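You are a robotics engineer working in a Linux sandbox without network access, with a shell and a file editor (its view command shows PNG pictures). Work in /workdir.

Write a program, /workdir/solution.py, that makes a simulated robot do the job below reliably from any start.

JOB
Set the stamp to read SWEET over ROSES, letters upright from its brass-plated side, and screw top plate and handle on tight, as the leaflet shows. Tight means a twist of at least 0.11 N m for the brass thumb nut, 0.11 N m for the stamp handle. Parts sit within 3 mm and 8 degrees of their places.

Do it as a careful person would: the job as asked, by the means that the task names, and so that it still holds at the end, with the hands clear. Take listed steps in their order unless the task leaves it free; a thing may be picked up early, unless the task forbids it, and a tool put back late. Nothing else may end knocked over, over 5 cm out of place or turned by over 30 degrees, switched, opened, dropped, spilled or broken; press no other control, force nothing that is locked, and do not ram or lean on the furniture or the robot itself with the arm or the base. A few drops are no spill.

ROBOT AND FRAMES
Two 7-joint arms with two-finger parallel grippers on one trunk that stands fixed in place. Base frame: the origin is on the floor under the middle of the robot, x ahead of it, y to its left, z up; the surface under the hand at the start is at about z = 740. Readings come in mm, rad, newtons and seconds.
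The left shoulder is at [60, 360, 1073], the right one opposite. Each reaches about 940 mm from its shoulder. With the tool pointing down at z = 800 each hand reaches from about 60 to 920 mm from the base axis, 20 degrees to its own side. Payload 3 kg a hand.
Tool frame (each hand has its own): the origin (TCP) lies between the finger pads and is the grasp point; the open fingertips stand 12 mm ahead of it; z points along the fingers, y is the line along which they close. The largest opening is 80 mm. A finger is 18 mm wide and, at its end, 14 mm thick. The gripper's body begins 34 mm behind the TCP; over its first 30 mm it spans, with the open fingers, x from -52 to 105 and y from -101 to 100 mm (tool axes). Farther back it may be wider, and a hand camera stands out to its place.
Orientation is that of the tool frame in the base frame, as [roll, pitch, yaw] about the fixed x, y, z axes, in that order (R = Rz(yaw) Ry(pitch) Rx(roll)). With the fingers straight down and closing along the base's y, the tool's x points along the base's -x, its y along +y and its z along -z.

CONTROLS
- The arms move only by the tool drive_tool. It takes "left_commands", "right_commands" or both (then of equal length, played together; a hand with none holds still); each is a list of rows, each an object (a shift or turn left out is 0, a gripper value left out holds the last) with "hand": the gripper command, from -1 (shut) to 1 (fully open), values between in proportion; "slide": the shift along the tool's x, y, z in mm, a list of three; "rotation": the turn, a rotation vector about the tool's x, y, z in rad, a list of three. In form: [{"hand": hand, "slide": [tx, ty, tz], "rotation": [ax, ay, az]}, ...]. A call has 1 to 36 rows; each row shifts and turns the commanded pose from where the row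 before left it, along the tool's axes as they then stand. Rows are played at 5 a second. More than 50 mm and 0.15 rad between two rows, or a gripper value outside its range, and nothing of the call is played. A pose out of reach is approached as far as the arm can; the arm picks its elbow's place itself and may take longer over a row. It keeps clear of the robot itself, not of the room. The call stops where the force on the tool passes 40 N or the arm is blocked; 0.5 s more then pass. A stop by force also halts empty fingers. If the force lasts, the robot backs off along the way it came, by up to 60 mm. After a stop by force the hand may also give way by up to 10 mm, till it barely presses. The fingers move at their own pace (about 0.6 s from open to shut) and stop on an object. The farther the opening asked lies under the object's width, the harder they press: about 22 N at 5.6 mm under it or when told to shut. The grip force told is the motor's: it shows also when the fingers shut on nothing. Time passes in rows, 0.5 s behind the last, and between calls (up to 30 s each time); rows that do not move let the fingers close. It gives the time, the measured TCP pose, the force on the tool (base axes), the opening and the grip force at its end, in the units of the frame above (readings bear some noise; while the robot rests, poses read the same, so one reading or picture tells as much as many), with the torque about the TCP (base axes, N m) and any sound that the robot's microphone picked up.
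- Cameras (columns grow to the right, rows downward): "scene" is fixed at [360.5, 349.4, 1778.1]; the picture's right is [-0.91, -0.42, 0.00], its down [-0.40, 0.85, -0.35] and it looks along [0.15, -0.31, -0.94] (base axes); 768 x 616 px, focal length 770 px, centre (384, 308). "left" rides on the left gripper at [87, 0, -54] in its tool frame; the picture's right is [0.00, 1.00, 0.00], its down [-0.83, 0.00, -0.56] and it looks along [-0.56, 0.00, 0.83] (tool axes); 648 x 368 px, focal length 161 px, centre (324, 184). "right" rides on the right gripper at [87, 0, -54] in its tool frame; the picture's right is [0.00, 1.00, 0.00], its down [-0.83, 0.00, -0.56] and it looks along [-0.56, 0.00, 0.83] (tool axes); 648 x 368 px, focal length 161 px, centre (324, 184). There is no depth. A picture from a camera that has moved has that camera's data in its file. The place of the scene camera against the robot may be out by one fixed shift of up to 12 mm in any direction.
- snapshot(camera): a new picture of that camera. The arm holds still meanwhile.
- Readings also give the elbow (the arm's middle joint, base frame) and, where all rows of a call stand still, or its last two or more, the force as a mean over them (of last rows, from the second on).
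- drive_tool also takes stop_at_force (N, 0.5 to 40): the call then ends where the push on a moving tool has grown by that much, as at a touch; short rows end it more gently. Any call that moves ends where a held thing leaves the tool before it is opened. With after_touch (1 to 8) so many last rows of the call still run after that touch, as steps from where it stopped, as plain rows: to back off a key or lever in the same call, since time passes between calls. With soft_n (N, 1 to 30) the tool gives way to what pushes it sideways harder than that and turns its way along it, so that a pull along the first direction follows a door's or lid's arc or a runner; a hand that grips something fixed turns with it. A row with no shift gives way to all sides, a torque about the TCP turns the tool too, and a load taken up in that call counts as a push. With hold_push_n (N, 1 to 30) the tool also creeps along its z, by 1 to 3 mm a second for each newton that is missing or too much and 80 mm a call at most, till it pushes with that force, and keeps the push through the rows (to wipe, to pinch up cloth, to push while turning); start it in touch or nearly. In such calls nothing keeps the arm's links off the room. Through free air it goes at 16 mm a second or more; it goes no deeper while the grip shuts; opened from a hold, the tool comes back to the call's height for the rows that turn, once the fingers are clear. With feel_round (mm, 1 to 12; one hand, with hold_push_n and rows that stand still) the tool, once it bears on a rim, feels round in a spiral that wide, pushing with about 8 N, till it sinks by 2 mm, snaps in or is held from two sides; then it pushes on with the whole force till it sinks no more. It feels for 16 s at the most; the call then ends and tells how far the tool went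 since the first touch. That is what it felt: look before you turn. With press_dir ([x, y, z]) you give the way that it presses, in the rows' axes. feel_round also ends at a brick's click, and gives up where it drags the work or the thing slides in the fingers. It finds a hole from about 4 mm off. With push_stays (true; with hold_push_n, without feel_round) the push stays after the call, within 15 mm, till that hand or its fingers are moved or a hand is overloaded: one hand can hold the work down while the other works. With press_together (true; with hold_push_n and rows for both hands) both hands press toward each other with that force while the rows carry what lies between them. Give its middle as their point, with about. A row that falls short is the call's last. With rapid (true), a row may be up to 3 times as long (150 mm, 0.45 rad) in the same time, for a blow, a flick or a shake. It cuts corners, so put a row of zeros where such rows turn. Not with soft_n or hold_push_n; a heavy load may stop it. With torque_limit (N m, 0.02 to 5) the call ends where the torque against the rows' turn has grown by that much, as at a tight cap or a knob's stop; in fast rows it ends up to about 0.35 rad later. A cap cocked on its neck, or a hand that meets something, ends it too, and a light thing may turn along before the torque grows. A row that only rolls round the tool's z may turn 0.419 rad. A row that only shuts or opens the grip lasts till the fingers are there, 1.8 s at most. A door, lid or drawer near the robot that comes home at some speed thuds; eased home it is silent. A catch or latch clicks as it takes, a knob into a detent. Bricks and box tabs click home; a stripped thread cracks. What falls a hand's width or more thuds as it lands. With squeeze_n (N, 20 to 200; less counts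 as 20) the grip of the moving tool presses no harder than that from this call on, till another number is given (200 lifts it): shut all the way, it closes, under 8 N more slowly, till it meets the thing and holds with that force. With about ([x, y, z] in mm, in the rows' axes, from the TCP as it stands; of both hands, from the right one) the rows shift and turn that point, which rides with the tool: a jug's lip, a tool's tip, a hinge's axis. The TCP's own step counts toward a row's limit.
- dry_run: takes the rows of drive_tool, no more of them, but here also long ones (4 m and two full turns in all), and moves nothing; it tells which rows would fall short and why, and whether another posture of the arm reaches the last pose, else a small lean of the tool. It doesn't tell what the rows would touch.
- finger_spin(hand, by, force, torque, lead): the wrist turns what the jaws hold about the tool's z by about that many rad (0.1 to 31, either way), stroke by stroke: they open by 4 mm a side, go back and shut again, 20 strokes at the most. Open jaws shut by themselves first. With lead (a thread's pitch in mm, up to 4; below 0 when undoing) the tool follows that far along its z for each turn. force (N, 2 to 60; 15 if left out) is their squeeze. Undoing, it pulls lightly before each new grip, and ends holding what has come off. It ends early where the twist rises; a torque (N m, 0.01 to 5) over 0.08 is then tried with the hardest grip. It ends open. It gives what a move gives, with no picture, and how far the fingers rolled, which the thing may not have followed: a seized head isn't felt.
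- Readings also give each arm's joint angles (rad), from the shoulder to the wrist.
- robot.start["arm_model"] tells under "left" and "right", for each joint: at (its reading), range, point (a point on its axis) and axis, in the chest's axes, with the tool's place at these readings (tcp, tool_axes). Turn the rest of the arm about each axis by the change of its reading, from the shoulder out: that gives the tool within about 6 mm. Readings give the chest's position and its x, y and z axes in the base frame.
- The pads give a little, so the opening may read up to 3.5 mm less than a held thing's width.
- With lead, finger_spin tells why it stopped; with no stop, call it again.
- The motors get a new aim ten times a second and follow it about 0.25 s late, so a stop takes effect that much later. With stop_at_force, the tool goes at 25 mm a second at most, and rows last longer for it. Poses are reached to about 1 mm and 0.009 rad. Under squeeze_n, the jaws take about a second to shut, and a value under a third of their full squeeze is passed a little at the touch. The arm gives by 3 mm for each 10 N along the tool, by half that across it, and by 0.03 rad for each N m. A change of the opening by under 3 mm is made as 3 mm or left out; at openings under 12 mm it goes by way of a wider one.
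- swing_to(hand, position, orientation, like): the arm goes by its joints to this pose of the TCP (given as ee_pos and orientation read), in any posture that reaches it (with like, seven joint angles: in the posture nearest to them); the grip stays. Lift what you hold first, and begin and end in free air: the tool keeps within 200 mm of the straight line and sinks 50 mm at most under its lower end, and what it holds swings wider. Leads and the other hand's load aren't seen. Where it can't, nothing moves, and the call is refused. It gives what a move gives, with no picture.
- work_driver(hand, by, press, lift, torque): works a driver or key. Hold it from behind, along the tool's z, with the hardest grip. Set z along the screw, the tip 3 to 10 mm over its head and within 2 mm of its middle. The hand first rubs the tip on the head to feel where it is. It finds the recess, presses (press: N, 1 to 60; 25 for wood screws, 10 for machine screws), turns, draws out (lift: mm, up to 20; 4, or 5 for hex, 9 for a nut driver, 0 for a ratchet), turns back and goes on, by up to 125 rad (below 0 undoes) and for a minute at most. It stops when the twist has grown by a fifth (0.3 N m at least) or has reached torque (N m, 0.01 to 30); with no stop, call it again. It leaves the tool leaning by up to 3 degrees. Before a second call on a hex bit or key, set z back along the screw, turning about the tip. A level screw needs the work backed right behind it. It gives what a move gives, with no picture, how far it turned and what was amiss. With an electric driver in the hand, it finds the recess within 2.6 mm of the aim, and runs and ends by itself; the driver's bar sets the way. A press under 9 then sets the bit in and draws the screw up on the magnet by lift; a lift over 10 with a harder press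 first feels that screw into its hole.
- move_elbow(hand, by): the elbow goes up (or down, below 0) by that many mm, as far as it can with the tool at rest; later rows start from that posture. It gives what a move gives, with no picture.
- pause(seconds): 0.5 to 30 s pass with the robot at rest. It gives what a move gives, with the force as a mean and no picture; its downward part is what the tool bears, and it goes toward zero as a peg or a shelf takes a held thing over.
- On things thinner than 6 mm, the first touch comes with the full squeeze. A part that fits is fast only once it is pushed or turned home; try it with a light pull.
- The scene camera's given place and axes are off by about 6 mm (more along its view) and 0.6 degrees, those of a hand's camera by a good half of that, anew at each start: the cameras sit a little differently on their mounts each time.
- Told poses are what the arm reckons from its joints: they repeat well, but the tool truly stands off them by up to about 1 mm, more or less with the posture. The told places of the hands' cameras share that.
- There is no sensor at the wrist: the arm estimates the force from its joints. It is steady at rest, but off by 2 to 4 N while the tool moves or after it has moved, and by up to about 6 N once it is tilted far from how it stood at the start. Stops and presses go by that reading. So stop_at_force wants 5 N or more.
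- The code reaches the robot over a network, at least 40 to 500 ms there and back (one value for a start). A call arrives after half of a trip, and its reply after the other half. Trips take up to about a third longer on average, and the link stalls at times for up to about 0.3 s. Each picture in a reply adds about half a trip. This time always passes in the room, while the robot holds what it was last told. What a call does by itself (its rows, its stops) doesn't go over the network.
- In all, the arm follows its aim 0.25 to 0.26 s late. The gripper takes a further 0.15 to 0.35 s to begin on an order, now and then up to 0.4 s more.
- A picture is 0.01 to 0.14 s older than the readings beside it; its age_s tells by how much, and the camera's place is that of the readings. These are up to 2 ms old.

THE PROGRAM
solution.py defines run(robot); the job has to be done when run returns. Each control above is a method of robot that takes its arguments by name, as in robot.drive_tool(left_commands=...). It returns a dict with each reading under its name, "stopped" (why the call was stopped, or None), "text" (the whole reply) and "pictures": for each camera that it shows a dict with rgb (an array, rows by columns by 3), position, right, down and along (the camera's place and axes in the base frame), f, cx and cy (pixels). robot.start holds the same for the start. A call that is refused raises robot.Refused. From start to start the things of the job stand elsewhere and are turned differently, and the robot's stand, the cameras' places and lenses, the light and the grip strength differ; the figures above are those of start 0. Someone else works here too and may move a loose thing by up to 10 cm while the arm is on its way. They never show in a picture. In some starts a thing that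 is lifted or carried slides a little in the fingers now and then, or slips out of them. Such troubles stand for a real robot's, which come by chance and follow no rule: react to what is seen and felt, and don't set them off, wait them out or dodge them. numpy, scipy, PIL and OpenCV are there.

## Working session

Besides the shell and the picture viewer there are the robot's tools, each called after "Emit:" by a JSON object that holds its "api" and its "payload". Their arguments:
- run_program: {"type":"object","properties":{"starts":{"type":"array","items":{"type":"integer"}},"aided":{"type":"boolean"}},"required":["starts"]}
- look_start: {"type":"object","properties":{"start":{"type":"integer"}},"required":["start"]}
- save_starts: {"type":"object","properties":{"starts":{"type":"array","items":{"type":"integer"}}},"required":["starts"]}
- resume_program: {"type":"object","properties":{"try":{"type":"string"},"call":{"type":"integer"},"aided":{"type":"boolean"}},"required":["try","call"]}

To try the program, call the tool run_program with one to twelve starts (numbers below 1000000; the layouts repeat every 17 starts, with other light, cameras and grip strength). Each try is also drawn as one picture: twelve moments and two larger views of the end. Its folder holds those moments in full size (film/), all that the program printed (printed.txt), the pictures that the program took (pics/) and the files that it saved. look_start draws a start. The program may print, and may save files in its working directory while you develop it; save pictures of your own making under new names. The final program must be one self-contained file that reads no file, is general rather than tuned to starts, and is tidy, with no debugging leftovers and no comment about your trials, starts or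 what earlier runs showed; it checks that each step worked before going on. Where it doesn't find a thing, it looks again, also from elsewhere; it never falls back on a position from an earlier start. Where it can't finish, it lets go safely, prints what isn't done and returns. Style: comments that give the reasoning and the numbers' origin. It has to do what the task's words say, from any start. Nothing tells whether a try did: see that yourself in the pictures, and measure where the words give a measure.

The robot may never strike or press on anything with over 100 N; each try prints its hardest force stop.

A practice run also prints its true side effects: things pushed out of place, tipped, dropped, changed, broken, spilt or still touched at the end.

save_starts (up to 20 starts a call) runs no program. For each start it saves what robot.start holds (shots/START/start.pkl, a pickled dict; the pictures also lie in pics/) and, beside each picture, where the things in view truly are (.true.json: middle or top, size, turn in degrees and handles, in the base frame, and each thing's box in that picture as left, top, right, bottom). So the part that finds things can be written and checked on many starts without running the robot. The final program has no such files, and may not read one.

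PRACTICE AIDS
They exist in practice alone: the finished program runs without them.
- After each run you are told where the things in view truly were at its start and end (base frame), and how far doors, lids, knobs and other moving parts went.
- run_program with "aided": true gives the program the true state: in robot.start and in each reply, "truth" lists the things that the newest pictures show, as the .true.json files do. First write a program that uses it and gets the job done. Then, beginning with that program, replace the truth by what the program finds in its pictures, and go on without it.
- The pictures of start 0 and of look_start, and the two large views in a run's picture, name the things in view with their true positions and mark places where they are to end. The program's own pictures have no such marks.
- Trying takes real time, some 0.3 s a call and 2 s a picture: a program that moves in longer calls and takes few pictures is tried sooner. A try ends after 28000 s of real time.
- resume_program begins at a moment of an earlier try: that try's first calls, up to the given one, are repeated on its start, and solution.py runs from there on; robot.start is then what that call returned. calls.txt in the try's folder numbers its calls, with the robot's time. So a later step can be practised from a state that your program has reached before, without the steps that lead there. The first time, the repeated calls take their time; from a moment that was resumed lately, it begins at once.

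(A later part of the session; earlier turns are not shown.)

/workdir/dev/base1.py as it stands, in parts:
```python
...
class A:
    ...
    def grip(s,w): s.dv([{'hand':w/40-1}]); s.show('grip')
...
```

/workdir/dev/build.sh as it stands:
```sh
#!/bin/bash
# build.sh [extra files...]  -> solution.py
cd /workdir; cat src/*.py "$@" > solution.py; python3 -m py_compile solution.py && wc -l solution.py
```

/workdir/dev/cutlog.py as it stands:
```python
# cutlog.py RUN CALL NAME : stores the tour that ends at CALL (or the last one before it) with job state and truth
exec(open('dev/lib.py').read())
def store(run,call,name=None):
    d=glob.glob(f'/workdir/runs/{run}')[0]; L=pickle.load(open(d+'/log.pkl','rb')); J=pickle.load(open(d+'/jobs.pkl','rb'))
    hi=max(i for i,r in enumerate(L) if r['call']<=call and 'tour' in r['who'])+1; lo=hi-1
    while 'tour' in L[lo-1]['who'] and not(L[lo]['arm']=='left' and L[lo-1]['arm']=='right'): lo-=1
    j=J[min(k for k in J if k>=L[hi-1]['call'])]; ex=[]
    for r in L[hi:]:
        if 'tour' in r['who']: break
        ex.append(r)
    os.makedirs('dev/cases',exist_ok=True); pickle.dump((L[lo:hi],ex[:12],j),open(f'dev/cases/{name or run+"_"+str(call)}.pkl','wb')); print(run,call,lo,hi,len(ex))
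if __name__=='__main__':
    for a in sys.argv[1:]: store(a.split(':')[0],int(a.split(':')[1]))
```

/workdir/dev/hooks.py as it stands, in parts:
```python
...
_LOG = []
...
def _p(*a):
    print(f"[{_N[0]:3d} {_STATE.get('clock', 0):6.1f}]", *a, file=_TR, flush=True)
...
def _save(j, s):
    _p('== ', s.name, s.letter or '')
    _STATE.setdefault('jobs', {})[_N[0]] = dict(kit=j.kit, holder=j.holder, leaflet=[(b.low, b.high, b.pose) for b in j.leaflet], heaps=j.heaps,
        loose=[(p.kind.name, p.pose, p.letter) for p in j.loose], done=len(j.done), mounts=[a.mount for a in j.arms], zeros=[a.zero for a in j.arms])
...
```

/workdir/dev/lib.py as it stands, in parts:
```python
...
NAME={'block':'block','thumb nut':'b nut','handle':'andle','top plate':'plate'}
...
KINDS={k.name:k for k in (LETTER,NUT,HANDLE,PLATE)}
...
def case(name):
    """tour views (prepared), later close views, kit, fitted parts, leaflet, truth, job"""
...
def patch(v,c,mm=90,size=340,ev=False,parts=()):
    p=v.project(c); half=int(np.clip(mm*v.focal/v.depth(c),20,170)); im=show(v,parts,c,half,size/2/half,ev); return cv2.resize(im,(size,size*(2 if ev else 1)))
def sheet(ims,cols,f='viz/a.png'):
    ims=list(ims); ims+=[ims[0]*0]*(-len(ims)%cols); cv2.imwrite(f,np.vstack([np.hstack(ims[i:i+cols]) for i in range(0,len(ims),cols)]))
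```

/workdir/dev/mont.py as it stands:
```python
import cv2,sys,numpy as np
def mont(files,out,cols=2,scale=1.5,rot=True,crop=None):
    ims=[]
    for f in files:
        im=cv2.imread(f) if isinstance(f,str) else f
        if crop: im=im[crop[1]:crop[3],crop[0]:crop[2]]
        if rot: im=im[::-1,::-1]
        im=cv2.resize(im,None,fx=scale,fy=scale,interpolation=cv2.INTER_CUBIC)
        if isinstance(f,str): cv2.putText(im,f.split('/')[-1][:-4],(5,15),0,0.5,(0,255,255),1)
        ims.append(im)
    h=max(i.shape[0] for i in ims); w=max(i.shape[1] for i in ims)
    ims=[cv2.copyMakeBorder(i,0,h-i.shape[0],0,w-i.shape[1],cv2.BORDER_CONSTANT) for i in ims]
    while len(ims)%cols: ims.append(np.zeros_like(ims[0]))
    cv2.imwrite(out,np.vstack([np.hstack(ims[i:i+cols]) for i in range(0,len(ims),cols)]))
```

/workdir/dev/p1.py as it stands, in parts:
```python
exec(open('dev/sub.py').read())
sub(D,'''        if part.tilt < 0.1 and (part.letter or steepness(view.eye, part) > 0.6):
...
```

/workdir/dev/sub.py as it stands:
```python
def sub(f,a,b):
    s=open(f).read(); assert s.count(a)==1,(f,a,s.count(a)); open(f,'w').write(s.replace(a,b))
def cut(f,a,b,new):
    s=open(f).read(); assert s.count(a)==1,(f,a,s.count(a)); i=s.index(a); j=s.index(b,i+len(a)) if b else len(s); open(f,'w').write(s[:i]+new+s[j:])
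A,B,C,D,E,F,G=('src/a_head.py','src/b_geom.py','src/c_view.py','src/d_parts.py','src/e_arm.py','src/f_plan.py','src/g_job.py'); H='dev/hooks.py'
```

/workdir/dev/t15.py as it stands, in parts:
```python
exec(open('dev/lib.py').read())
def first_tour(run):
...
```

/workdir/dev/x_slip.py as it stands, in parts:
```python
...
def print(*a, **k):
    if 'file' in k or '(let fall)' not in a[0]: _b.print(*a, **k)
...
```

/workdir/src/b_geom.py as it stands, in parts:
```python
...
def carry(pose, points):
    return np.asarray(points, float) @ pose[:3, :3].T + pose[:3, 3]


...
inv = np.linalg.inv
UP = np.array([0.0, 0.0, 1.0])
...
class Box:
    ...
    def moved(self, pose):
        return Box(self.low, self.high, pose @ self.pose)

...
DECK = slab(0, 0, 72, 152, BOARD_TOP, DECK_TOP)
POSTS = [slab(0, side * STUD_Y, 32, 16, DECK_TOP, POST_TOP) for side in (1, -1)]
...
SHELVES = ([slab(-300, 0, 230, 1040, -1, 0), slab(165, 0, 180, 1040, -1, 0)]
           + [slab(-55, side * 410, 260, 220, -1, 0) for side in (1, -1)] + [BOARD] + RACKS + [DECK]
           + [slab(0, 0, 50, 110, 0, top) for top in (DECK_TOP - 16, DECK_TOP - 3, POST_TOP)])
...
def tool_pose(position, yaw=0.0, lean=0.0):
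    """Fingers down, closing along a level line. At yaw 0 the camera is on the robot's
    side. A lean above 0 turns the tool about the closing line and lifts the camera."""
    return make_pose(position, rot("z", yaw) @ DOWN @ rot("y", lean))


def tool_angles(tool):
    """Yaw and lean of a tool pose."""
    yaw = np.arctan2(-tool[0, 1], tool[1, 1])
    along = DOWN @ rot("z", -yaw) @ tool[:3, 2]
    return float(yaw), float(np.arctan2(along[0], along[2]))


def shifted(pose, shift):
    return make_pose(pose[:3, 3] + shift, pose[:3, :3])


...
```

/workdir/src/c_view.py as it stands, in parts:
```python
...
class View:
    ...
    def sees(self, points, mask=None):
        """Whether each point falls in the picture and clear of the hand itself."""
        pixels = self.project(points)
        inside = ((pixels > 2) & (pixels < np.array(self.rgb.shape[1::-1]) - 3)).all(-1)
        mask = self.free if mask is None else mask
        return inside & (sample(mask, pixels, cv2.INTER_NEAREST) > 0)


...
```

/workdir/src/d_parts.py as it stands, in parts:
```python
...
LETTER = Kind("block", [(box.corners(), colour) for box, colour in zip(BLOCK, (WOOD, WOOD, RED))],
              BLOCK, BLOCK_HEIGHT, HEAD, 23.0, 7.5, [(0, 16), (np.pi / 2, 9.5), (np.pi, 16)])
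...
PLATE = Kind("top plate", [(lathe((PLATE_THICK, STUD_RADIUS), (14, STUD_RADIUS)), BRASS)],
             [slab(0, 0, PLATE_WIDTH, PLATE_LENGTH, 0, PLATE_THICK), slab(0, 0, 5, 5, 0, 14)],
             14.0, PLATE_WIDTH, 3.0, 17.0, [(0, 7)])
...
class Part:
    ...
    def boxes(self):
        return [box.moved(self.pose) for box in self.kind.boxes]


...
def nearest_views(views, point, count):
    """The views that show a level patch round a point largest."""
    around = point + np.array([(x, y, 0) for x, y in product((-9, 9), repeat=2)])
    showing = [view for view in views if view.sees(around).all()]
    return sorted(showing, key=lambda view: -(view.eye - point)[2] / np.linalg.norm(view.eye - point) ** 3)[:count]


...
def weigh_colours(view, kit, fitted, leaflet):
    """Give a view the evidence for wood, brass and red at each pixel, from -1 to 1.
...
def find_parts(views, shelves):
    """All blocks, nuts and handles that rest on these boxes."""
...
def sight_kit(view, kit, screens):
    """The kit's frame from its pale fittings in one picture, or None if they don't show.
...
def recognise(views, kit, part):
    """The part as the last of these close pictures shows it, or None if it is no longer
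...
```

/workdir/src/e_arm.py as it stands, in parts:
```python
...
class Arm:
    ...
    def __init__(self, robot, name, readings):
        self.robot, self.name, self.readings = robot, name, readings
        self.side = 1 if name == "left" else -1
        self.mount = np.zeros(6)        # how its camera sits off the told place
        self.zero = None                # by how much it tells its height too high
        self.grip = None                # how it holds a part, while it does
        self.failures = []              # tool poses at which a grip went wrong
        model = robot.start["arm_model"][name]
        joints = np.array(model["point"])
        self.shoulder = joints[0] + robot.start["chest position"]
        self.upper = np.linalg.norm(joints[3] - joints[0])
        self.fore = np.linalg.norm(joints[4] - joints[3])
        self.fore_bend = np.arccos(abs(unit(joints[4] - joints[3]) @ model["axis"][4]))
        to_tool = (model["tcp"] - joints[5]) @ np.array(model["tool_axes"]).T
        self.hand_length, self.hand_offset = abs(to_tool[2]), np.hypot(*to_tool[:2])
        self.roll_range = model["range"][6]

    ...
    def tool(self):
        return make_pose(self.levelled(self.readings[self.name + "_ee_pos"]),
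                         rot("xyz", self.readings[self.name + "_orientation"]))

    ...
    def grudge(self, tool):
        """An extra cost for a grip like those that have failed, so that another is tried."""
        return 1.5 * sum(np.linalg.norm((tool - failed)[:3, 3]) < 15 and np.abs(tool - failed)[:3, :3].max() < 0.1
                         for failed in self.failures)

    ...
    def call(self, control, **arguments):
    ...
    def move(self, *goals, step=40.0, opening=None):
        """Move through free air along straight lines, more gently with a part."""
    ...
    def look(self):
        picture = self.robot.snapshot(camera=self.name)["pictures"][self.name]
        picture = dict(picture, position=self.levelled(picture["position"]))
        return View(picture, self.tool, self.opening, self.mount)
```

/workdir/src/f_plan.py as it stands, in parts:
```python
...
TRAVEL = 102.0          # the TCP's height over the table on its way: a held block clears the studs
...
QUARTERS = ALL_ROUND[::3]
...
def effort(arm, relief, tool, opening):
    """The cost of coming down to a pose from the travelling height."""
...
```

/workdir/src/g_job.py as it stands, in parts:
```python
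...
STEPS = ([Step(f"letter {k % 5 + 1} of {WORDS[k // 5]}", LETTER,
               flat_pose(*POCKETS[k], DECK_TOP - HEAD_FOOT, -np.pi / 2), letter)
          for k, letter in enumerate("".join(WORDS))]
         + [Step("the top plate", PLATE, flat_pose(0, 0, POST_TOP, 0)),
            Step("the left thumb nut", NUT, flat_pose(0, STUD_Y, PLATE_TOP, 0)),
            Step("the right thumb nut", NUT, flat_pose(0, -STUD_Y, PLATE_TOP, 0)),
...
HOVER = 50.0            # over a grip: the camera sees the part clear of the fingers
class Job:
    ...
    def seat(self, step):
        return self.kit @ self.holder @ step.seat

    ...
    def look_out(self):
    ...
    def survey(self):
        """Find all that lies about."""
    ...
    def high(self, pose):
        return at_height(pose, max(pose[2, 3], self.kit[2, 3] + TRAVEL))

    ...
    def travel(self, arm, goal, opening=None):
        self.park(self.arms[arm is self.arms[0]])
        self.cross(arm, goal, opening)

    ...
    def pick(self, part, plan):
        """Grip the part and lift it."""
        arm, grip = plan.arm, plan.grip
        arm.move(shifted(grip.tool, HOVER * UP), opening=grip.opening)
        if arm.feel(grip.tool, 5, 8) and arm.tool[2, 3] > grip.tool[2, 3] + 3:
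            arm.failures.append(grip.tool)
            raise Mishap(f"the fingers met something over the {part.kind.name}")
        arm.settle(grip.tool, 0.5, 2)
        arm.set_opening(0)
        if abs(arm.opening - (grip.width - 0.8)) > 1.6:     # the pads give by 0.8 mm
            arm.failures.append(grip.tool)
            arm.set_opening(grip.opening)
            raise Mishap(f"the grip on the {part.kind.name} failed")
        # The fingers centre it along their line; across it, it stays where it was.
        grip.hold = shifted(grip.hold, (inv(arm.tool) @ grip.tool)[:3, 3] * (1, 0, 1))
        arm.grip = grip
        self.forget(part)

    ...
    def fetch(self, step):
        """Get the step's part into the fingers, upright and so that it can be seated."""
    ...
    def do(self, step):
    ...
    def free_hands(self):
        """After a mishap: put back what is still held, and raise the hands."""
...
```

View /workdir/viz/a.png

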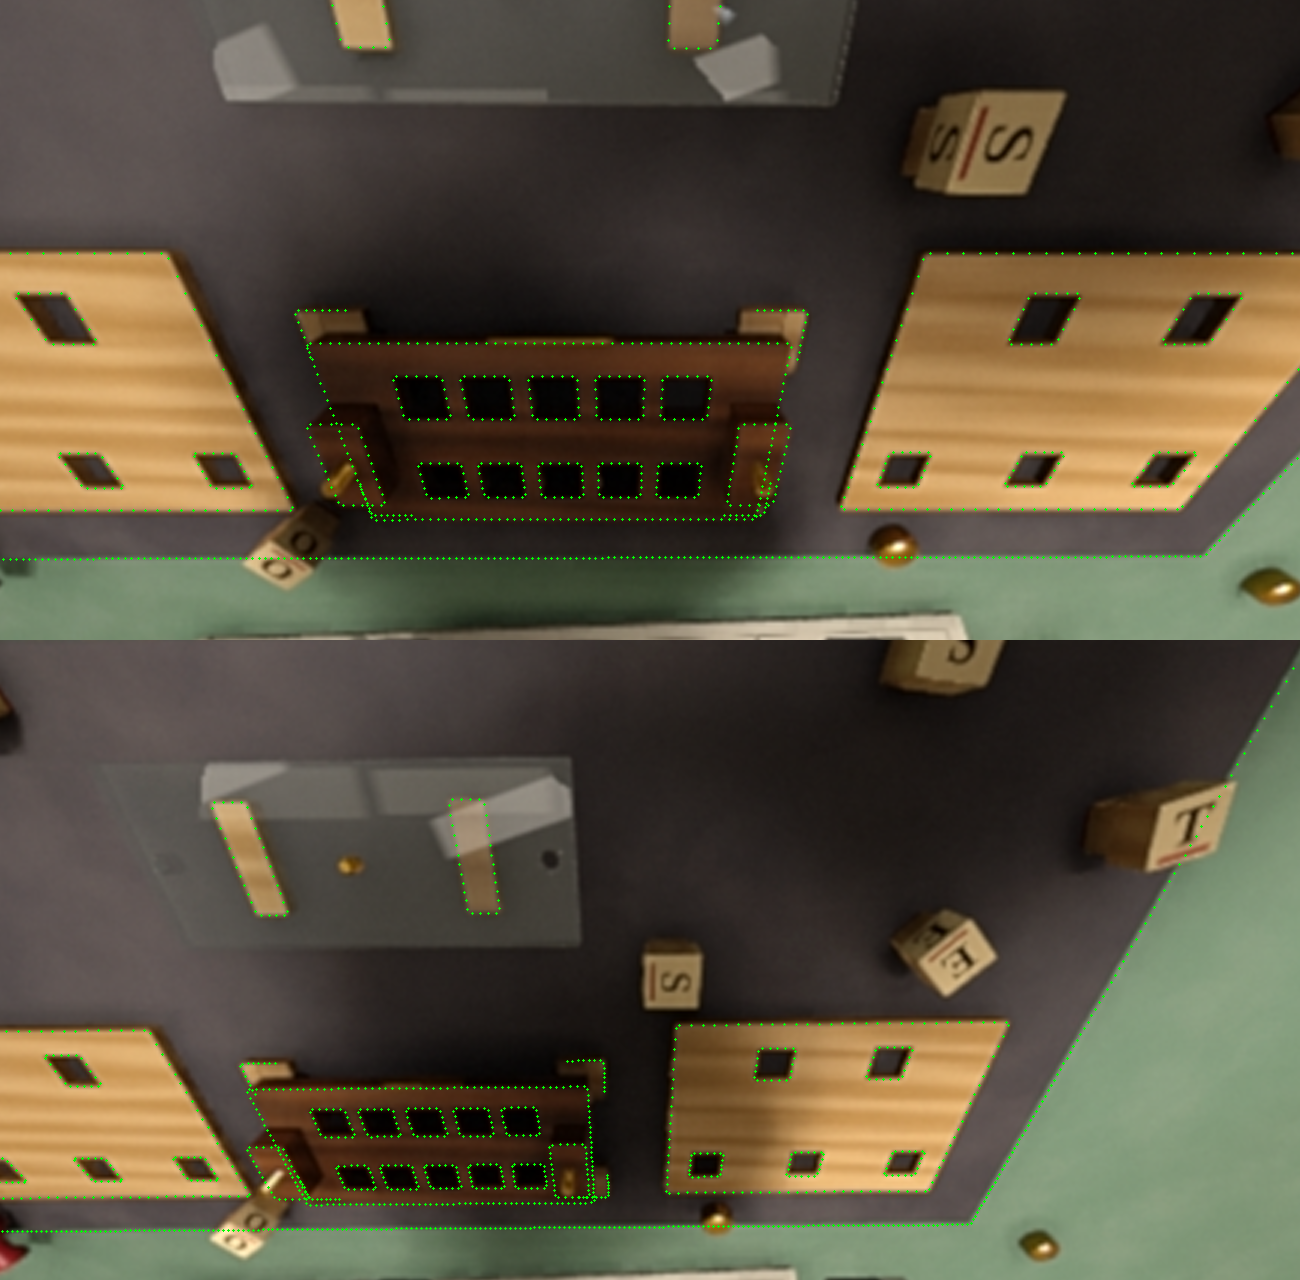

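```bash
cd /workdir && export OMP_NUM_THREADS=1 OPENBLAS_NUM_THREADS=1 && python3 - <<'E'
exec(open('dev/sub.py').read())
sub(E,"self.failures = []              # tool poses at which a grip went wrong","self.tried = []                 # the tool's poses at all its grips")
sub(E,'''"""An extra cost for a grip like those that have failed, so that another is tried."""
        return 1.5 * sum(np.linalg.norm((tool - failed)[:3, 3]) < 15 and np.abs(tool - failed)[:3, :3].max() < 0.1
                         for failed in self.failures)''','''"""An extra cost for repeating a grip: the part is still there, so it did no good."""
        return 1.5 * sum(np.linalg.norm((tool - old)[:3, 3]) < 15 and np.abs(tool - old)[:3, :3].max() < 0.1
                         for old in self.tried)''')
s=open(G).read().replace("            arm.failures.append(grip.tool)\n",""); open(G,'w').write(s)
sub(G,"        arm.move(shifted(grip.tool, HOVER * UP), opening=grip.opening)\n","        arm.tried.append(grip.tool)\n        arm.move(shifted(grip.tool, HOVER * UP), opening=grip.opening)\n")
E
cat > /tmp/t.py <<'E'
exec(open('dev/lib.py').read())
ims=[]
for name,c in (('023_start74_530',(45,-240,22)),('023_start78_532',(88,-13,9))):
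    VV,X,kit,fitted,lf,T,j=case(name); c=carry(kit,c)
    t=min(T,key=lambda t:np.linalg.norm(t['centre']-c)); print(t)
    loose=[Part(KINDS[n],p,1,l) for n,p,l in j['loose']]; ps=[p for p in loose if np.linalg.norm(p.middle-c)<30]
    print([(p.kind.name,p.middle-c,p.tilt,p.letter) for p in ps])
    near=([v for v in X if v.sees(c[None])[0]][:2] if '74' in name else [])+nearest_views(VV,c,6)
    ims+=[patch(v,c,45,215,True,ps) for v in near[:6]]
sheet(ims,6)
E
python3 /tmp/t.py
```

```text
{'name': 'letter block', 'centre': [818.0, -100.0, 762.0], 'size': [19.0, 19.0, 32.0], 'yaw': -102.0, 'tilt': 103, 'foot_top_z': [749.0, 776.0]}
[('block', array([ 1.29, -0.63,  3.5 ]), np.float64(1.5707963267948963), None)]
{'name': 'letter block', 'centre': [760.0, -73.0, 749.0], 'size': [19.0, 19.0, 32.0], 'yaw': -173.0, 'tilt': 90, 'foot_top_z': [740.0, 759.0]}
[]
```

View /workdir/viz/a.png

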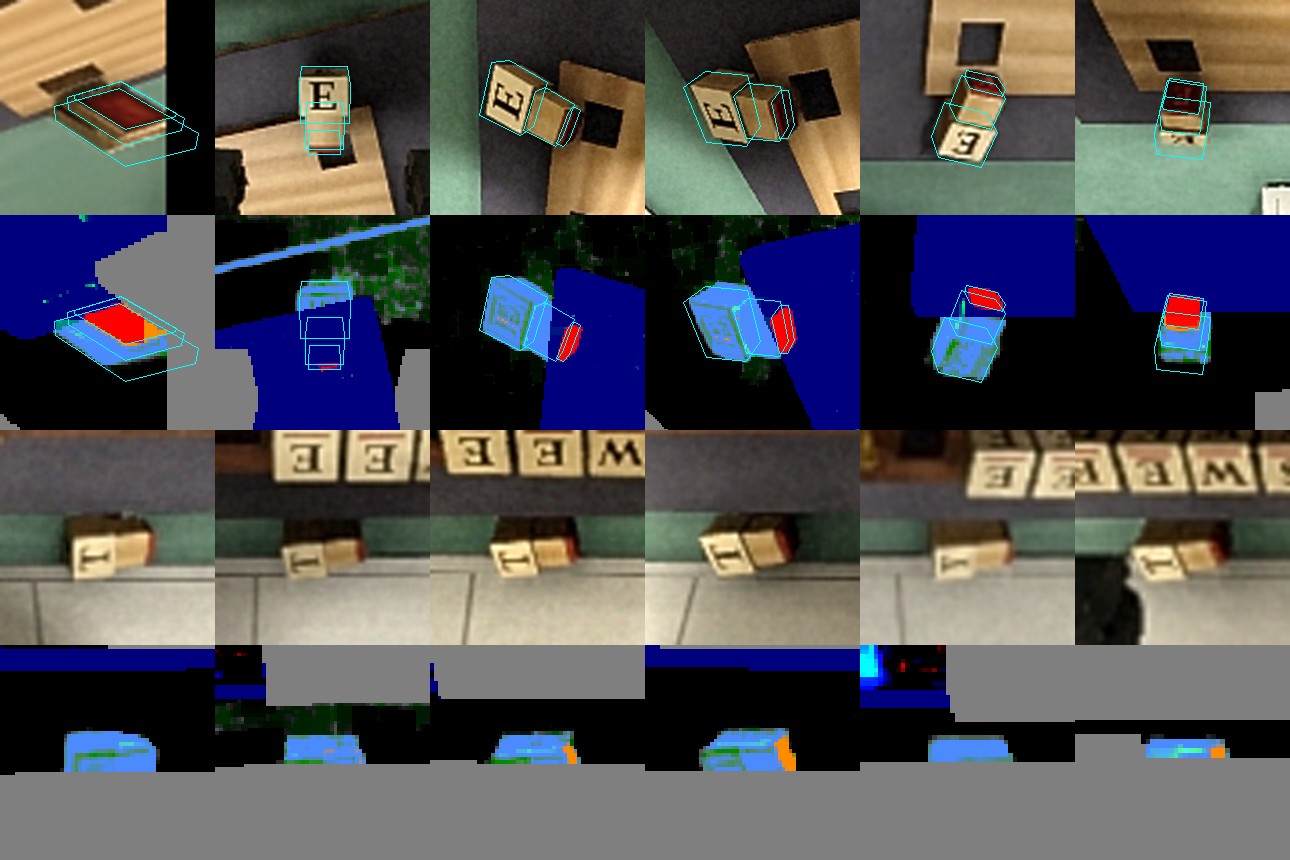

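```bash
cd /workdir && cat dev/x_drop.py dev/t13.py; ls runs | grep -E "^01[5-9]" | tr '\n' ' '
```

```text
# ---- experiment: let parts fall along their way, then survey ----
def _drop(j, step, plan, rng):
    arm = plan.arm
    arm.move(j.high(arm.tool), step=25)
    poses = arm.between(arm.tool, j.high(plan.release), 40)
    k = int(rng.integers(0, len(poses) + 1))
    arm.grip = None
    rows, last = [], arm.tool
    for i, pose in enumerate(poses + [poses[-1]] * 2):
        st, last = inv(last) @ pose, pose
        rows.append({"slide": st[:3, 3].tolist(), "rotation": Rotation.from_matrix(st[:3, :3]).as_rotvec().tolist()})
    rows[max(k - 1, 0)]["hand"] = min((plan.grip.width + 16) / 40 - 1, 1)
    arm.call("drive_tool", **{arm.name + "_commands": rows[:36]})
    _p('  dropped at row', k, 'of', len(poses))
def _work(j):
    j.look_out(); j.survey()
    rng = np.random.default_rng(int(abs(j.arms[0].mount[0]) * 1e4))
    n = int(rng.integers(0, 5))
    for i, step in enumerate(STEPS):
        try:
            if i < n: j.do(step)
            else: _drop(j, step, j.fetch(step), rng)
        except Mishap as e:
            _p('skip', e); j.free_hands()
    j.survey(); _save(j, STEPS[-1])
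    for arm in j.arms:
        for x, y, yaw in ((0, 0, 0), (0, 0, 1.0), (0, 0, -1.0), (-120, 0, 0)):
            try:
                j.travel(arm, tool_pose(carry(j.kit, (x, y, 125)), yaw), 80); arm.look()
            except Mishap: pass
Job.work = _work
# perception on tours: t13.py [drop|old|RUN:lo ...]
exec(open('dev/lib.py').read())
_rb=read_block; SC=[]
def read_block(*a):
    b=_rb(*a); SC.append(b); return b
def one(run):
    VV,kit,fitted,T=prepare(run); del SC[:]; t0=time.time()
    found=find_parts(VV,[s.moved(kit) for s in SHELVES]); t1=time.time()-t0
    bad=[]; left=[t for t in T if t['name'][-5:]!='plate']; real=[]
    for p in found:
        t=min(T,key=lambda t:np.linalg.norm(t['centre']-p.middle)); e=np.linalg.norm(t['centre']-p.middle)
        if e<8 and t in left: left.remove(t)
        if p.letter: real.append(p.score)
        if e>4 or t['name'][-5:]!=NAME[p.kind.name] or abs(np.degrees(p.tilt)-t['tilt'])>15 or (p.kind is LETTER and t['tilt']<5 and not p.letter):
            bad.append(f"{p.kind.name}{p.letter or ''}~{np.degrees(p.tilt):.0f}{np.round(carry(inv(kit),p.middle)).astype(int)} s{p.score:.2f} (T {t['name'][-5:]}~{t['tilt']} e{e:.0f})")
    false=[b.score for b in SC if not any(t['name'][-5:]=='block' and t['tilt']<10 and np.linalg.norm((t['centre']-b.middle)[:2])<6 for t in T)]
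    print(run,len(found),f'{t1:.0f}s reads {len(SC)} real {min(real):.2f} false {max(false+[0]):.2f}','BAD',bad,'MISSED',[f"{t['name'][-5:]}~{t['tilt']}{np.round(carry(inv(kit),t['centre'])).astype(int)}" for t in left],flush=True)
if __name__=='__main__':
    from multiprocessing import Pool
    cv2.setNumThreads(1); runs=[]
    for a in sys.argv[1:]:
        runs+=[f'019_start{s}' for s in (6,15,0,2,3,4)]+['018_start14:26','018_start13:66'] if a=='drop' else [os.path.basename(f)[6:-4] for f in sorted(glob.glob('dev/cache_*'))] if a=='old' else [a]
    Pool(2).map(one,runs,1)
015_start1 015_start4 015_start7 016_start0 016_start1 016_start2 016_start3 016_start4 016_start5 017_start5 018_start10 018_start11 018_start12 018_start13 018_start14 018_start15 018_start16 018_start6 018_start8 018_start9 019_start0 019_start15 019_start2 019_start3 019_start4 019_start6 
```

```bash
cd /workdir && cat > dev/x_drop2.py <<'E'
# ---- experiment: let parts fall on the racks and round the holder, then survey and look closely ----
def _work(j):
    j.look_out(); j.survey()
    rng = np.random.default_rng(int(abs(j.arms[0].mount[0]) * 1e4))
    n = int(rng.integers(0, 4))
    for i, step in enumerate(STEPS):
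        try:
            if i < n: j.do(step)
            elif step.kind is not PLATE:
                plan = j.fetch(step); arm = plan.arm
                for _ in range(30):
                    spot = (rng.uniform(-75, 55), arm.side * rng.uniform(95, 265)) if rng.random() < .75 else (rng.uniform(-110, 60), rng.uniform(-100, 100))
                    goal = tool_pose(carry(j.kit, (*spot, TRAVEL)), *tool_angles(arm.tool))
                    if effort(arm, j.relief(), goal, 30) < 2: break
                else: goal = j.high(arm.tool)
                j.travel(arm, goal); arm.grip = None
                d = np.r_[rng.uniform(-9, 9, 2), 0].tolist()
                arm.call("drive_tool", **{arm.name + "_commands": [{"slide": d, "hand": (plan.grip.width + 12) / 40 - 1}, {"slide": d}, {"slide": d}]})
        except Mishap as e:
            _p('skip', e); j.free_hands()
    j.mishaps = 1; j.survey(); _survey_truth(0, j); _save(j, STEPS[-1])
    T = {}
    for r in _LOG[-34:]:
        for t in r['truth'] or []:
            if 'tilt' in t and t['name'][-5:] in ('block', 'b nut', 'andle'): T[tuple(np.round(np.array(t['centre']) / 4))] = t
    relief = j.relief()
    for t in sorted(T.values(), key=lambda t: t['centre'][1]):
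        c = np.array(t['centre'])
        if any(np.linalg.norm(Part(s.kind, j.seat(s)).middle - c) < 8 for s in j.done): continue
        arm = j.arms[int(carry(inv(j.kit), c)[1] < 0)]; y0 = rng.uniform(0, 6.3)
        for yaw in y0 + QUARTERS:
            pose = tool_pose(c + 58 * UP, yaw)
            if effort(arm, relief, pose, 46) < 3:
                try: j.travel(arm, pose, 46); arm.look()
                except Mishap: pass
def _survey_truth(o, j): pass
Job.work = _work
E
dev/build.sh dev/hooks.py dev/x_drop2.py
```

```text
2038 solution.py
```

Emit:
{"api": "run_program", "payload": {"starts": [86,88,89,92,94,97], "aided": true}}

```text
start 86: the program ran to its end; ended at 757 s after 446 calls; force stops 0; side effects: none; picture: runs/026_start86/film.png
truly, at the start (base frame, mm): letter block middle [589.0, -111.0, 765.0], turned 165.0 degrees; letter block middle [822.0, 387.0, 756.0], turned -21.0 degrees; letter block middle [745.0, -9.0, 765.0], turned 14.0 degrees; letter block middle [583.0, 215.0, 765.0], turned -16.0 degrees; letter block middle [494.0, 282.0, 765.0], turned 78.0 degrees; letter block middle [521.0, -17.0, 765.0], turned 174.0 degrees; letter block middle [687.0, -13.0, 765.0], turned -170.0 degrees; letter block middle [810.0, 350.0, 756.0], turned 180.0 degrees; letter block middle [641.0, -181.0, 765.0], turned -159.0 degrees; letter block middle [639.0, 450.0, 756.0], turned -105.0 degrees; clear top plate middle [547.0, 90.0, 764.0], turned -90.0 degrees; brass thumb nut middle [690.0, 462.0, 747.0], turned 30.0 degrees; brass thumb nut middle [439.0, 200.0, 747.0], turned -4.0 degrees; stamp handle middle [584.0, -173.0, 763.0], turned -166.0 degrees; stamp project board middle [617.0, 90.0, 748.0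], turned -90.0 degrees; stamp holder middle [672.0, 90.0, 773.0], turned -90.0 degrees
truly, at the end (base frame, mm): letter block middle [689.0, 135.0, 767.0], turned -90.0 degrees; letter block middle [669.0, 186.0, 758.0], turned 35.0 degrees; letter block middle [654.0, 339.0, 772.0], turned 13.0 degrees; letter block middle [641.0, 258.0, 765.0], turned 38.0 degrees; letter block middle [676.0, 213.0, 765.0], turned 76.0 degrees; letter block middle [688.0, 233.0, 772.0], turned 172.0 degrees; letter block middle [615.0, 228.0, 765.0], turned 167.0 degrees; letter block middle [768.0, 251.0, 749.0], turned 0.0 degrees; letter block middle [664.0, -122.0, 772.0], turned -160.0 degrees; letter block middle [723.0, 330.0, 762.0], turned -116.0 degrees; clear top plate middle [547.0, 90.0, 764.0], turned -90.0 degrees; brass thumb nut middle [770.0, 208.0, 747.0], turned 62.0 degrees; brass thumb nut middle [725.0, -22.0, 758.0], turned -53.0 degrees; stamp handle middle [704.0, 257.0, 777.0], turned -15.0 degrees; floral cloth middle [744.0, -425.0, 766.0], its own corners [[787.0, -470.0, 740.0], [697.0, -564.0, 758.0], [612.0, -345.0, 740.0], [759.0, -243.0, 740.0]], 29% lying open; blue t-shirt middle [488.0, -869.0, 742.0], its own corners (two of the hem, then the upper outer ends) [[233.0, -741.0, 742.0], [285.0, -1070.0, 742.0], [641.0, -1100.0, 743.0], [562.0, -602.0, 743.0]], the middle of its top edge [688.0, -837.0, 742.0], 100% lying open
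Not done: letter 2 of SWEET, letter 3 of SWEET, letter 4 of SWEET, letter 5 of SWEET, letter 1 of ROSES, letter 2 of ROSES, letter 3 of ROSES, letter 4 of ROSES, letter 5 of ROSES, the top plate, the left thumb nut, the right thumb nut, the handle.

start 88: the program ran to its end; ended at 853 s after 482 calls; force stops 0; side effects: none; picture: runs/026_start88/film.png
truly, at the start (base frame, mm): letter block middle [870.0, -162.0, 756.0], turned 180.0 degrees; letter block middle [702.0, 308.0, 765.0], turned -87.0 degrees; letter block middle [705.0, -240.0, 765.0], turned 117.0 degrees; letter block middle [551.0, 265.0, 765.0], turned 69.0 degrees; letter block middle [496.0, 220.0, 765.0], turned 149.0 degrees; letter block middle [520.0, -76.0, 765.0], turned -54.0 degrees; letter block middle [659.0, -231.0, 765.0], turned 46.0 degrees; letter block middle [772.0, 365.0, 749.0], turned 55.0 degrees; letter block middle [570.0, -190.0, 765.0], turned -94.0 degrees; letter block middle [409.0, -56.0, 756.0], turned -105.0 degrees; clear top plate middle [547.0, 40.0, 764.0], turned -90.0 degrees; brass thumb nut middle [745.0, 155.0, 756.0], turned -129.0 degrees; brass thumb nut middle [527.0, 320.0, 756.0], turned 119.0 degrees; stamp handle middle [493.0, -168.0, 763.0], turned 54.0 degrees; floral cloth middle [744.0, -475.0, 766.0], its own corners [[788.0, -519.0, 740.0], [697.0, -613.0, 758.0], [612.0, -395.0, 740.0], [759.0, -293.0, 740.0]], 29% lying open; stamp holder middle [672.0, 40.0, 773.0], turned -90.0 degrees
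truly, at the end (base frame, mm): letter block middle [693.0, 146.0, 762.0], turned 89.0 degrees; letter block middle [688.0, 63.0, 767.0], turned -90.0 degrees; letter block middle [622.0, -141.0, 765.0], turned -157.0 degrees; letter block middle [741.0, 263.0, 758.0], turned -119.0 degrees; letter block middle [768.0, 90.0, 749.0], turned 72.0 degrees; letter block middle [677.0, 221.0, 772.0], turned -54.0 degrees; letter block middle [593.0, -209.0, 765.0], turned 47.0 degrees; letter block middle [624.0, -67.0, 762.0], turned 161.0 degrees; letter block middle [688.0, 40.0, 767.0], turned -90.0 degrees; letter block middle [689.0, 85.0, 767.0], turned -90.0 degrees; clear top plate middle [547.0, 40.0, 764.0], turned -90.0 degrees; brass thumb nut middle [597.0, 61.0, 758.0], turned -86.0 degrees; brass thumb nut middle [665.0, 191.0, 765.0], turned 43.0 degrees; stamp handle middle [666.0, -58.0, 764.0], turned -9.0 degrees; floral cloth middle [744.0, -475.0, 766.0], its own corners [[788.0, -519.0, 740.0], [697.0, -613.0, 758.0], [612.0, -395.0, 740.0], [759.0, -293.0, 740.0]], 29% lying open; blue t-shirt middle [489.0, -919.0, 742.0], its own corners (two of the hem, then the upper outer ends) [[234.0, -791.0, 742.0], [286.0, -1120.0, 742.0], [641.0, -1150.0, 743.0], [562.0, -652.0, 743.0]], the middle of its top edge [689.0, -887.0, 742.0], 100% lying open
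Not done: letter 4 of SWEET, letter 5 of SWEET, letter 1 of ROSES, letter 2 of ROSES, letter 3 of ROSES, letter 4 of ROSES, letter 5 of ROSES, the top plate, the left thumb nut, the right thumb nut, the handle.

start 89: the program ran to its end; ended at 888 s after 461 calls; force stops 0; side effects: none; picture: runs/026_start89/film.png
truly, at the start (base frame, mm): letter block middle [516.0, -241.0, 765.0], turned 89.0 degrees; letter block middle [834.0, 208.0, 756.0], turned -112.0 degrees; letter block middle [684.0, -346.0, 765.0], turned 79.0 degrees; letter block middle [577.0, 149.0, 765.0], turned -42.0 degrees; letter block middle [538.0, 204.0, 765.0], turned 108.0 degrees; letter block middle [396.0, -240.0, 756.0], turned -62.0 degrees; letter block middle [720.0, -170.0, 765.0], turned -143.0 degrees; letter block middle [494.0, 120.0, 765.0], turned -96.0 degrees; letter block middle [499.0, -169.0, 765.0], turned -76.0 degrees; letter block middle [584.0, 50.0, 765.0], turned 0.0 degrees; clear top plate middle [547.0, -60.0, 764.0], turned -90.0 degrees; brass thumb nut middle [771.0, 295.0, 747.0], turned 13.0 degrees; brass thumb nut middle [734.0, 85.0, 756.0], turned 24.0 degrees; stamp handle middle [736.0, -338.0, 763.0], turned -78.0 degrees; stamp project board middle [617.0, -60.0, 748.0], turned -90.0 degrees; stamp holder middle [672.0, -60.0, 773.0], turned -90.0 degrees
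truly, at the end (base frame, mm): letter block middle [725.0, -164.0, 765.0], turned 90.0 degrees; letter block middle [695.0, 192.0, 765.0], turned -94.0 degrees; letter block middle [631.0, 34.0, 762.0], turned 83.0 degrees; letter block middle [613.0, -99.0, 765.0], turned 143.0 degrees; letter block middle [781.0, 88.0, 749.0], turned 163.0 degrees; letter block middle [713.0, 42.0, 758.0], turned 34.0 degrees; letter block middle [592.0, -107.0, 764.0], turned -118.0 degrees; letter block middle [689.0, -16.0, 767.0], turned -90.0 degrees; letter block middle [578.0, -203.0, 758.0], turned -80.0 degrees; letter block middle [667.0, 37.0, 760.0], turned 1.0 degrees; clear top plate middle [547.0, -60.0, 764.0], turned -90.0 degrees; brass thumb nut middle [586.0, 76.0, 756.0], turned 165.0 degrees; brass thumb nut middle [593.0, -131.0, 756.0], turned 24.0 degrees; stamp handle middle [619.0, 163.0, 777.0], turned 15.0 degrees; floral cloth middle [744.0, -575.0, 766.0], its own corners [[788.0, -619.0, 740.0], [697.0, -713.0, 758.0], [613.0, -495.0, 740.0], [759.0, -393.0, 740.0]], 29% lying open
Not done: letter 2 of SWEET, letter 3 of SWEET, letter 4 of SWEET, letter 5 of SWEET, letter 1 of ROSES, letter 2 of ROSES, letter 3 of ROSES, letter 4 of ROSES, letter 5 of ROSES, the top plate, the left thumb nut, the right thumb nut, the handle.

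start 92: the program ran to its end; ended at 766 s after 462 calls; force stops 0; side effects: none; picture: runs/026_start92/film.png
truly, at the start (base frame, mm): letter block middle [785.0, -294.0, 765.0], turned 148.0 degrees; letter block middle [790.0, 283.0, 765.0], turned -169.0 degrees; letter block middle [562.0, -148.0, 765.0], turned 131.0 degrees; letter block middle [544.0, 49.0, 765.0], turned -173.0 degrees; letter block middle [598.0, 272.0, 765.0], turned 81.0 degrees; letter block middle [778.0, -208.0, 765.0], turned -115.0 degrees; letter block middle [486.0, -125.0, 756.0], turned -26.0 degrees; letter block middle [789.0, -106.0, 765.0], turned -31.0 degrees; letter block middle [707.0, -305.0, 765.0], turned -17.0 degrees; letter block middle [640.0, 225.0, 765.0], turned 68.0 degrees; clear top plate middle [597.0, -10.0, 764.0], turned -90.0 degrees; brass thumb nut middle [579.0, 214.0, 756.0], turned -122.0 degrees; brass thumb nut middle [687.0, 319.0, 747.0], turned 84.0 degrees; stamp handle middle [504.0, -231.0, 753.0], turned -125.0 degrees; stamp project board middle [667.0, -10.0, 748.0], turned -90.0 degrees; stamp holder middle [722.0, -10.0, 773.0], turned -90.0 degrees
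truly, at the end (base frame, mm): letter block middle [752.0, -207.0, 765.0], turned 154.0 degrees; letter block middle [740.0, 12.0, 767.0], turned -91.0 degrees; letter block middle [717.0, -103.0, 765.0], turned 129.0 degrees; letter block middle [740.0, -10.0, 767.0], turned -90.0 degrees; letter block middle [699.0, 129.0, 772.0], turned 83.0 degrees; letter block middle [606.0, -195.0, 758.0], turned -34.0 degrees; letter block middle [646.0, 124.0, 765.0], turned -26.0 degrees; letter block middle [643.0, -229.0, 758.0], turned 173.0 degrees; letter block middle [744.0, -261.0, 765.0], turned -12.0 degrees; letter block middle [740.0, 34.0, 767.0], turned -90.0 degrees; clear top plate middle [597.0, -10.0, 764.0], turned -90.0 degrees; brass thumb nut middle [696.0, -195.0, 763.0], turned -122.0 degrees; brass thumb nut middle [740.0, 233.0, 763.0], turned 84.0 degrees; stamp handle middle [816.0, -40.0, 760.0], turned -58.0 degrees; floral cloth middle [794.0, -525.0, 766.0], its own corners [[838.0, -569.0, 740.0], [747.0, -663.0, 758.0], [662.0, -445.0, 740.0], [809.0, -343.0, 740.0]], 29% lying open
Not done: letter 4 of SWEET, letter 5 of SWEET, letter 1 of ROSES, letter 2 of ROSES, letter 3 of ROSES, letter 4 of ROSES, letter 5 of ROSES, the top plate, the left thumb nut, the right thumb nut, the handle.

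start 94: the program ran to its end; ended at 812 s after 483 calls; force stops 0; side effects: none; picture: runs/026_start94/film.png
truly, at the start (base frame, mm): letter block middle [908.0, -245.0, 756.0], turned 20.0 degrees; letter block middle [609.0, 335.0, 749.0], turned 150.0 degrees; letter block middle [776.0, -301.0, 765.0], turned -32.0 degrees; letter block middle [632.0, 187.0, 765.0], turned 75.0 degrees; letter block middle [778.0, 264.0, 765.0], turned -24.0 degrees; letter block middle [502.0, -230.0, 756.0], turned 25.0 degrees; letter block middle [640.0, -128.0, 765.0], turned -116.0 degrees; letter block middle [744.0, -116.0, 765.0], turned 0.0 degrees; letter block middle [783.0, -86.0, 765.0], turned 99.0 degrees; letter block middle [694.0, 259.0, 765.0], turned -172.0 degrees; clear top plate middle [622.0, 20.0, 762.0], turned 89.0 degrees; brass thumb nut middle [635.0, 270.0, 756.0], turned -174.0 degrees; brass thumb nut middle [787.0, 102.0, 756.0], turned 47.0 degrees; stamp handle middle [579.0, -239.0, 763.0], turned -159.0 degrees; stamp holder middle [722.0, -10.0, 773.0], turned -90.0 degrees; stamp project board middle [667.0, -10.0, 748.0], turned -90.0 degrees
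truly, at the end (base frame, mm): letter block middle [793.0, -271.0, 758.0], turned 107.0 degrees; letter block middle [738.0, 12.0, 767.0], turned -89.0 degrees; letter block middle [773.0, -211.0, 765.0], turned -31.0 degrees; letter block middle [747.0, 120.0, 772.0], turned 75.0 degrees; letter block middle [616.0, -71.0, 765.0], turned -23.0 degrees; letter block middle [692.0, 232.0, 772.0], turned 25.0 degrees; letter block middle [736.0, -258.0, 772.0], turned -115.0 degrees; letter block middle [744.0, -132.0, 765.0], turned -4.0 degrees; letter block middle [740.0, -103.0, 761.0], turned 98.0 degrees; letter block middle [739.0, 34.0, 767.0], turned -90.0 degrees; clear top plate middle [623.0, 20.0, 762.0], turned 89.0 degrees; brass thumb nut middle [683.0, 180.0, 763.0], turned -174.0 degrees; brass thumb nut middle [718.0, 122.0, 763.0], turned 48.0 degrees; stamp handle middle [775.0, -105.0, 770.0], turned -75.0 degrees; floral cloth middle [794.0, -525.0, 766.0], its own corners [[838.0, -569.0, 740.0], [747.0, -664.0, 758.0], [662.0, -445.0, 740.0], [809.0, -343.0, 740.0]], 29% lying open
Not done: letter 3 of SWEET, letter 4 of SWEET, letter 5 of SWEET, letter 1 of ROSES, letter 2 of ROSES, letter 3 of ROSES, letter 4 of ROSES, letter 5 of ROSES, the top plate, the left thumb nut, the right thumb nut, the handle.

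start 97: the program ran to its end; ended at 847 s after 458 calls; force stops 0; side effects: none; picture: runs/026_start97/film.png
truly, at the start (base frame, mm): letter block middle [575.0, -190.0, 765.0], turned -66.0 degrees; letter block middle [740.0, 295.0, 765.0], turned -114.0 degrees; letter block middle [607.0, -17.0, 765.0], turned 10.0 degrees; letter block middle [561.0, 279.0, 765.0], turned -153.0 degrees; letter block middle [515.0, 384.0, 765.0], turned 105.0 degrees; letter block middle [585.0, -120.0, 765.0], turned -35.0 degrees; letter block middle [453.0, 13.0, 749.0], turned -101.0 degrees; letter block middle [643.0, 360.0, 765.0], turned -54.0 degrees; letter block middle [540.0, -29.0, 765.0], turned -89.0 degrees; letter block middle [698.0, 382.0, 765.0], turned -167.0 degrees; clear top plate middle [547.0, 90.0, 764.0], turned -90.0 degrees; brass thumb nut middle [465.0, 189.0, 747.0], turned -98.0 degrees; brass thumb nut middle [604.0, 421.0, 747.0], turned -76.0 degrees; stamp handle middle [535.0, -89.0, 763.0], turned 104.0 degrees; stamp holder middle [672.0, 90.0, 773.0], turned -90.0 degrees; stamp project board middle [617.0, 90.0, 748.0], turned -90.0 degrees
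truly, at the end (base frame, mm): letter block middle [591.0, 218.0, 765.0], turned -66.0 degrees; letter block middle [691.0, 88.0, 776.0], turned -136.0 degrees; letter block middle [607.0, 64.0, 765.0], turned -22.0 degrees; letter block middle [775.0, -33.0, 749.0], turned -148.0 degrees; letter block middle [633.0, 269.0, 765.0], turned 153.0 degrees; letter block middle [606.0, 319.0, 763.0], turned -128.0 degrees; letter block middle [601.0, 21.0, 758.0], turned -152.0 degrees; letter block middle [686.0, 256.0, 772.0], turned -56.0 degrees; letter block middle [673.0, 55.0, 776.0], turned -95.0 degrees; letter block middle [683.0, 330.0, 772.0], turned -168.0 degrees; clear top plate middle [547.0, 90.0, 764.0], turned -90.0 degrees; brass thumb nut middle [632.0, -125.0, 763.0], turned -99.0 degrees; brass thumb nut middle [706.0, 185.0, 756.0], turned -75.0 degrees; stamp handle middle [531.0, -91.0, 762.0], turned 140.0 degrees; floral cloth middle [744.0, -425.0, 766.0], its own corners [[787.0, -470.0, 740.0], [697.0, -564.0, 758.0], [612.0, -345.0, 740.0], [759.0, -243.0, 740.0]], 29% lying open; blue t-shirt middle [488.0, -869.0, 742.0], its own corners (two of the hem, then the upper outer ends) [[233.0, -741.0, 742.0], [285.0, -1070.0, 742.0], [641.0, -1100.0, 743.0], [562.0, -602.0, 743.0]], the middle of its top edge [688.0, -837.0, 742.0], 100% lying open
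Not done: letter 1 of SWEET, letter 2 of SWEET, letter 3 of SWEET, letter 4 of SWEET, letter 5 of SWEET, letter 1 of ROSES, letter 2 of ROSES, letter 3 of ROSES, letter 4 of ROSES, letter 5 of ROSES, the top plate, the left thumb nut, the right thumb nut, the handle.
```

```bash
cd /workdir && export OMP_NUM_THREADS=1 OPENBLAS_NUM_THREADS=1 && sed -i 's/ex\[:12\]/ex[:60]/' dev/cutlog.py && python3 dev/cutlog.py 026_start86:9999 026_start88:9999 026_start89:9999 026_start92:9999 026_start94:9999 026_start97:9999 && cat > dev/t16.py <<'E'
# survey + close looks on the fall cases: t16.py [names]
exec(open('dev/lib.py').read())
CASES=[f'026_start{s}_9999' for s in (86,88,89,92,94,97)]+['023_start74_530','023_start78_532']
def desc(t,kit): return f"{t['name'][-5:].strip()}~{t['tilt']}{np.round(carry(inv(kit),t['centre'])).astype(int)}".replace('  ',' ')
def one(name):
    VV,X,kit,fitted,lf,T,j=case(name); t0=time.time()
    T=[t for t in T if t['name'][-5:]!='plate' and all(np.linalg.norm(t['centre']-p.middle)>6 for p in fitted)]
    shelves=[s.moved(kit) for s in SHELVES]
    found=[p for p in find_parts(VV,shelves) if all(np.linalg.norm(p.middle-q.middle)>8 for q in fitted)]; t1=time.time()-t0
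    out=[f'## {name} {t1:.0f}s']; left=list(T); ok=0; looks=[0,0]
    for p in found:
        t=min(T,key=lambda t:np.linalg.norm(t['centre']-p.middle)); e=np.linalg.norm(t['centre']-p.middle)
        if e<8 and any(t is u for u in left): left=[u for u in left if u is not t]
        def wrong(p): return np.linalg.norm(t['centre']-p.middle)>3.5 or t['name'][-5:]!=NAME[p.kind.name] or abs(np.degrees(p.tilt)-t['tilt'])>15 or (p.kind is LETTER and t['tilt']<5 and not p.letter)
        res=[]
        for v in X:
            if np.linalg.norm((v.tool[:3,3]-t['centre'])[:2])<12 and e<8:
                if not hasattr(v,'k'): v.k=sight_kit(v,kit,[b.moved(kit) for b in [DECK]+POSTS]); weigh_colours(v,kit,[b for q in fitted for b in q.boxes()],lf)
                r=recognise([v],kit,p); looks[1]+=1; looks[0]+=r is not None and not wrong(r)
                res.append('None' if r is None else f'e{np.linalg.norm(r.middle-t["centre"]):.1f}/{r.score:.2f}'+'!'*int(wrong(r)))
        if wrong(p) or any(r=='None' or '!' in r for r in res):
            out.append(f" {desc(t,kit)}: {p.kind.name[-5:]}{p.letter or ''}~{np.degrees(p.tilt):.0f} s{p.score:.2f} e{e:.1f}{' WRONG' if wrong(p) else ''}{np.round(carry(inv(kit),p.middle)).astype(int) if e>8 else ''} | "+' '.join(res))
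        ok+=not wrong(p)
    out[0]+=f' right {ok}/{len(T)} looks {looks[0]}/{looks[1]} MISSED '+' '.join(desc(t,kit) for t in left)
    print('\n'.join(out),flush=True)
if __name__=='__main__':
    from multiprocessing import Pool
    cv2.setNumThreads(1); Pool(2).map(one,sys.argv[1:] or CASES,1)
E
time python3 dev/t16.py
```

```text
026_start86 9999 40 74 35
026_start88 9999 47 81 31
026_start89 9999 41 75 40
026_start92 9999 44 78 33
026_start94 9999 45 79 37
026_start97 9999 39 73 42
## 026_start88_9999 20s right 5/10 looks 17/28 MISSED block~90[ -50 -181  25]
 andle~70[ -6 -98 24]: andle~90 s0.77 e1.2 WRONG | e3.7/0.84! e2.2/0.91! e1.3/0.92!
 b nut~87[-75 21 18]: b nut~90 s0.62 e3.6 WRONG | e1.2/0.81 e3.1/0.92 e2.8/0.87
 block~101[ -48 -107  22]: block~90 s0.42 e5.7 WRONG | None e6.1/0.68! e5.7/0.71! e4.6/0.56!
 block~102[ 21 106 22]: block~90 s0.46 e4.2 WRONG | e4.5/0.56! None e4.9/0.47! e4.1/0.49!
## 026_start86_9999 21s right 6/12 looks 18/22 MISSED block~90[-3 96 18] block~90[-31 168 25] block~90[ 4 123 25] block~90[-57 138 25]
 block~99[ 51 240 22]: block~90 s0.57 e3.5 WRONG | None e4.2/0.57! e3.5/0.59! e3.8/0.54!
 b nut~87[ 53 -112  18]: b nut~90 s0.70 e5.1 WRONG | e0.5/0.91 e2.3/0.90 e2.4/0.85
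## 026_start89_9999 21s right 6/12 looks 19/28 MISSED block~90[ 23 253 25] block~90[109 149  9] block~72[-5 98 20] b nut~0[-79 -71 16]
 block~62[-80 -47 24]: block~90 s0.53 e6.3 WRONG | e7.3/0.54! e6.8/0.65! e6.4/0.79! e6.9/0.61!
 b nut~180[-86 136 16]: b nut~180 s0.78 e1.3 | e1.4/1.00 e8.0/0.98! e10.2/0.96! e2.7/1.00
 block~90[-41 95 22]: block~90 s0.44 e4.0 WRONG | e6.5/0.50! None e4.7/0.52!
## 026_start92_9999 22s right 9/10 looks 28/33 MISSED andle~172[ 93 -30 20]
 andle~172[ 93 -30 20]: andle~90 s0.35 e10.2 WRONG[100 -26  14] | 
 block~90[ 29 -197  25]: block~90 s0.43 e1.2 | e1.5/0.51 None None
 block~90[ 21 -251  25]: block~90 s0.36 e0.8 | None None None e0.7/0.59
## 026_start94_9999 21s right 10/11 looks 28/33 MISSED block~90[ 22 -123  25]
 b nut~0[ -4 131 23]: b nut~0 s0.67 e0.6 | e1.6/0.54 e1.2/0.60 e2.0/0.61 None
 block~78[ 18 -94 21]: block~90 s0.36 e3.4 | None None None None
## 026_start97_9999 20s right 11/13 looks 36/39 MISSED block~90[-39 179 25]
 block~100[-66 229 23]: block~90 s0.38 e4.6 WRONG | None e7.3/0.86! None
## 023_start78_532 23s right 8/9 looks 0/0 MISSED block~90[ 88 -13  9]
## 023_start74_530 27s right 4/5 looks 1/2 MISSED 
 block~103[ 45 -240  22]: block~90 s0.60 e3.6 WRONG | None
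real	1m43.275s
user	3m21.525s
sys	0m1.254s
```

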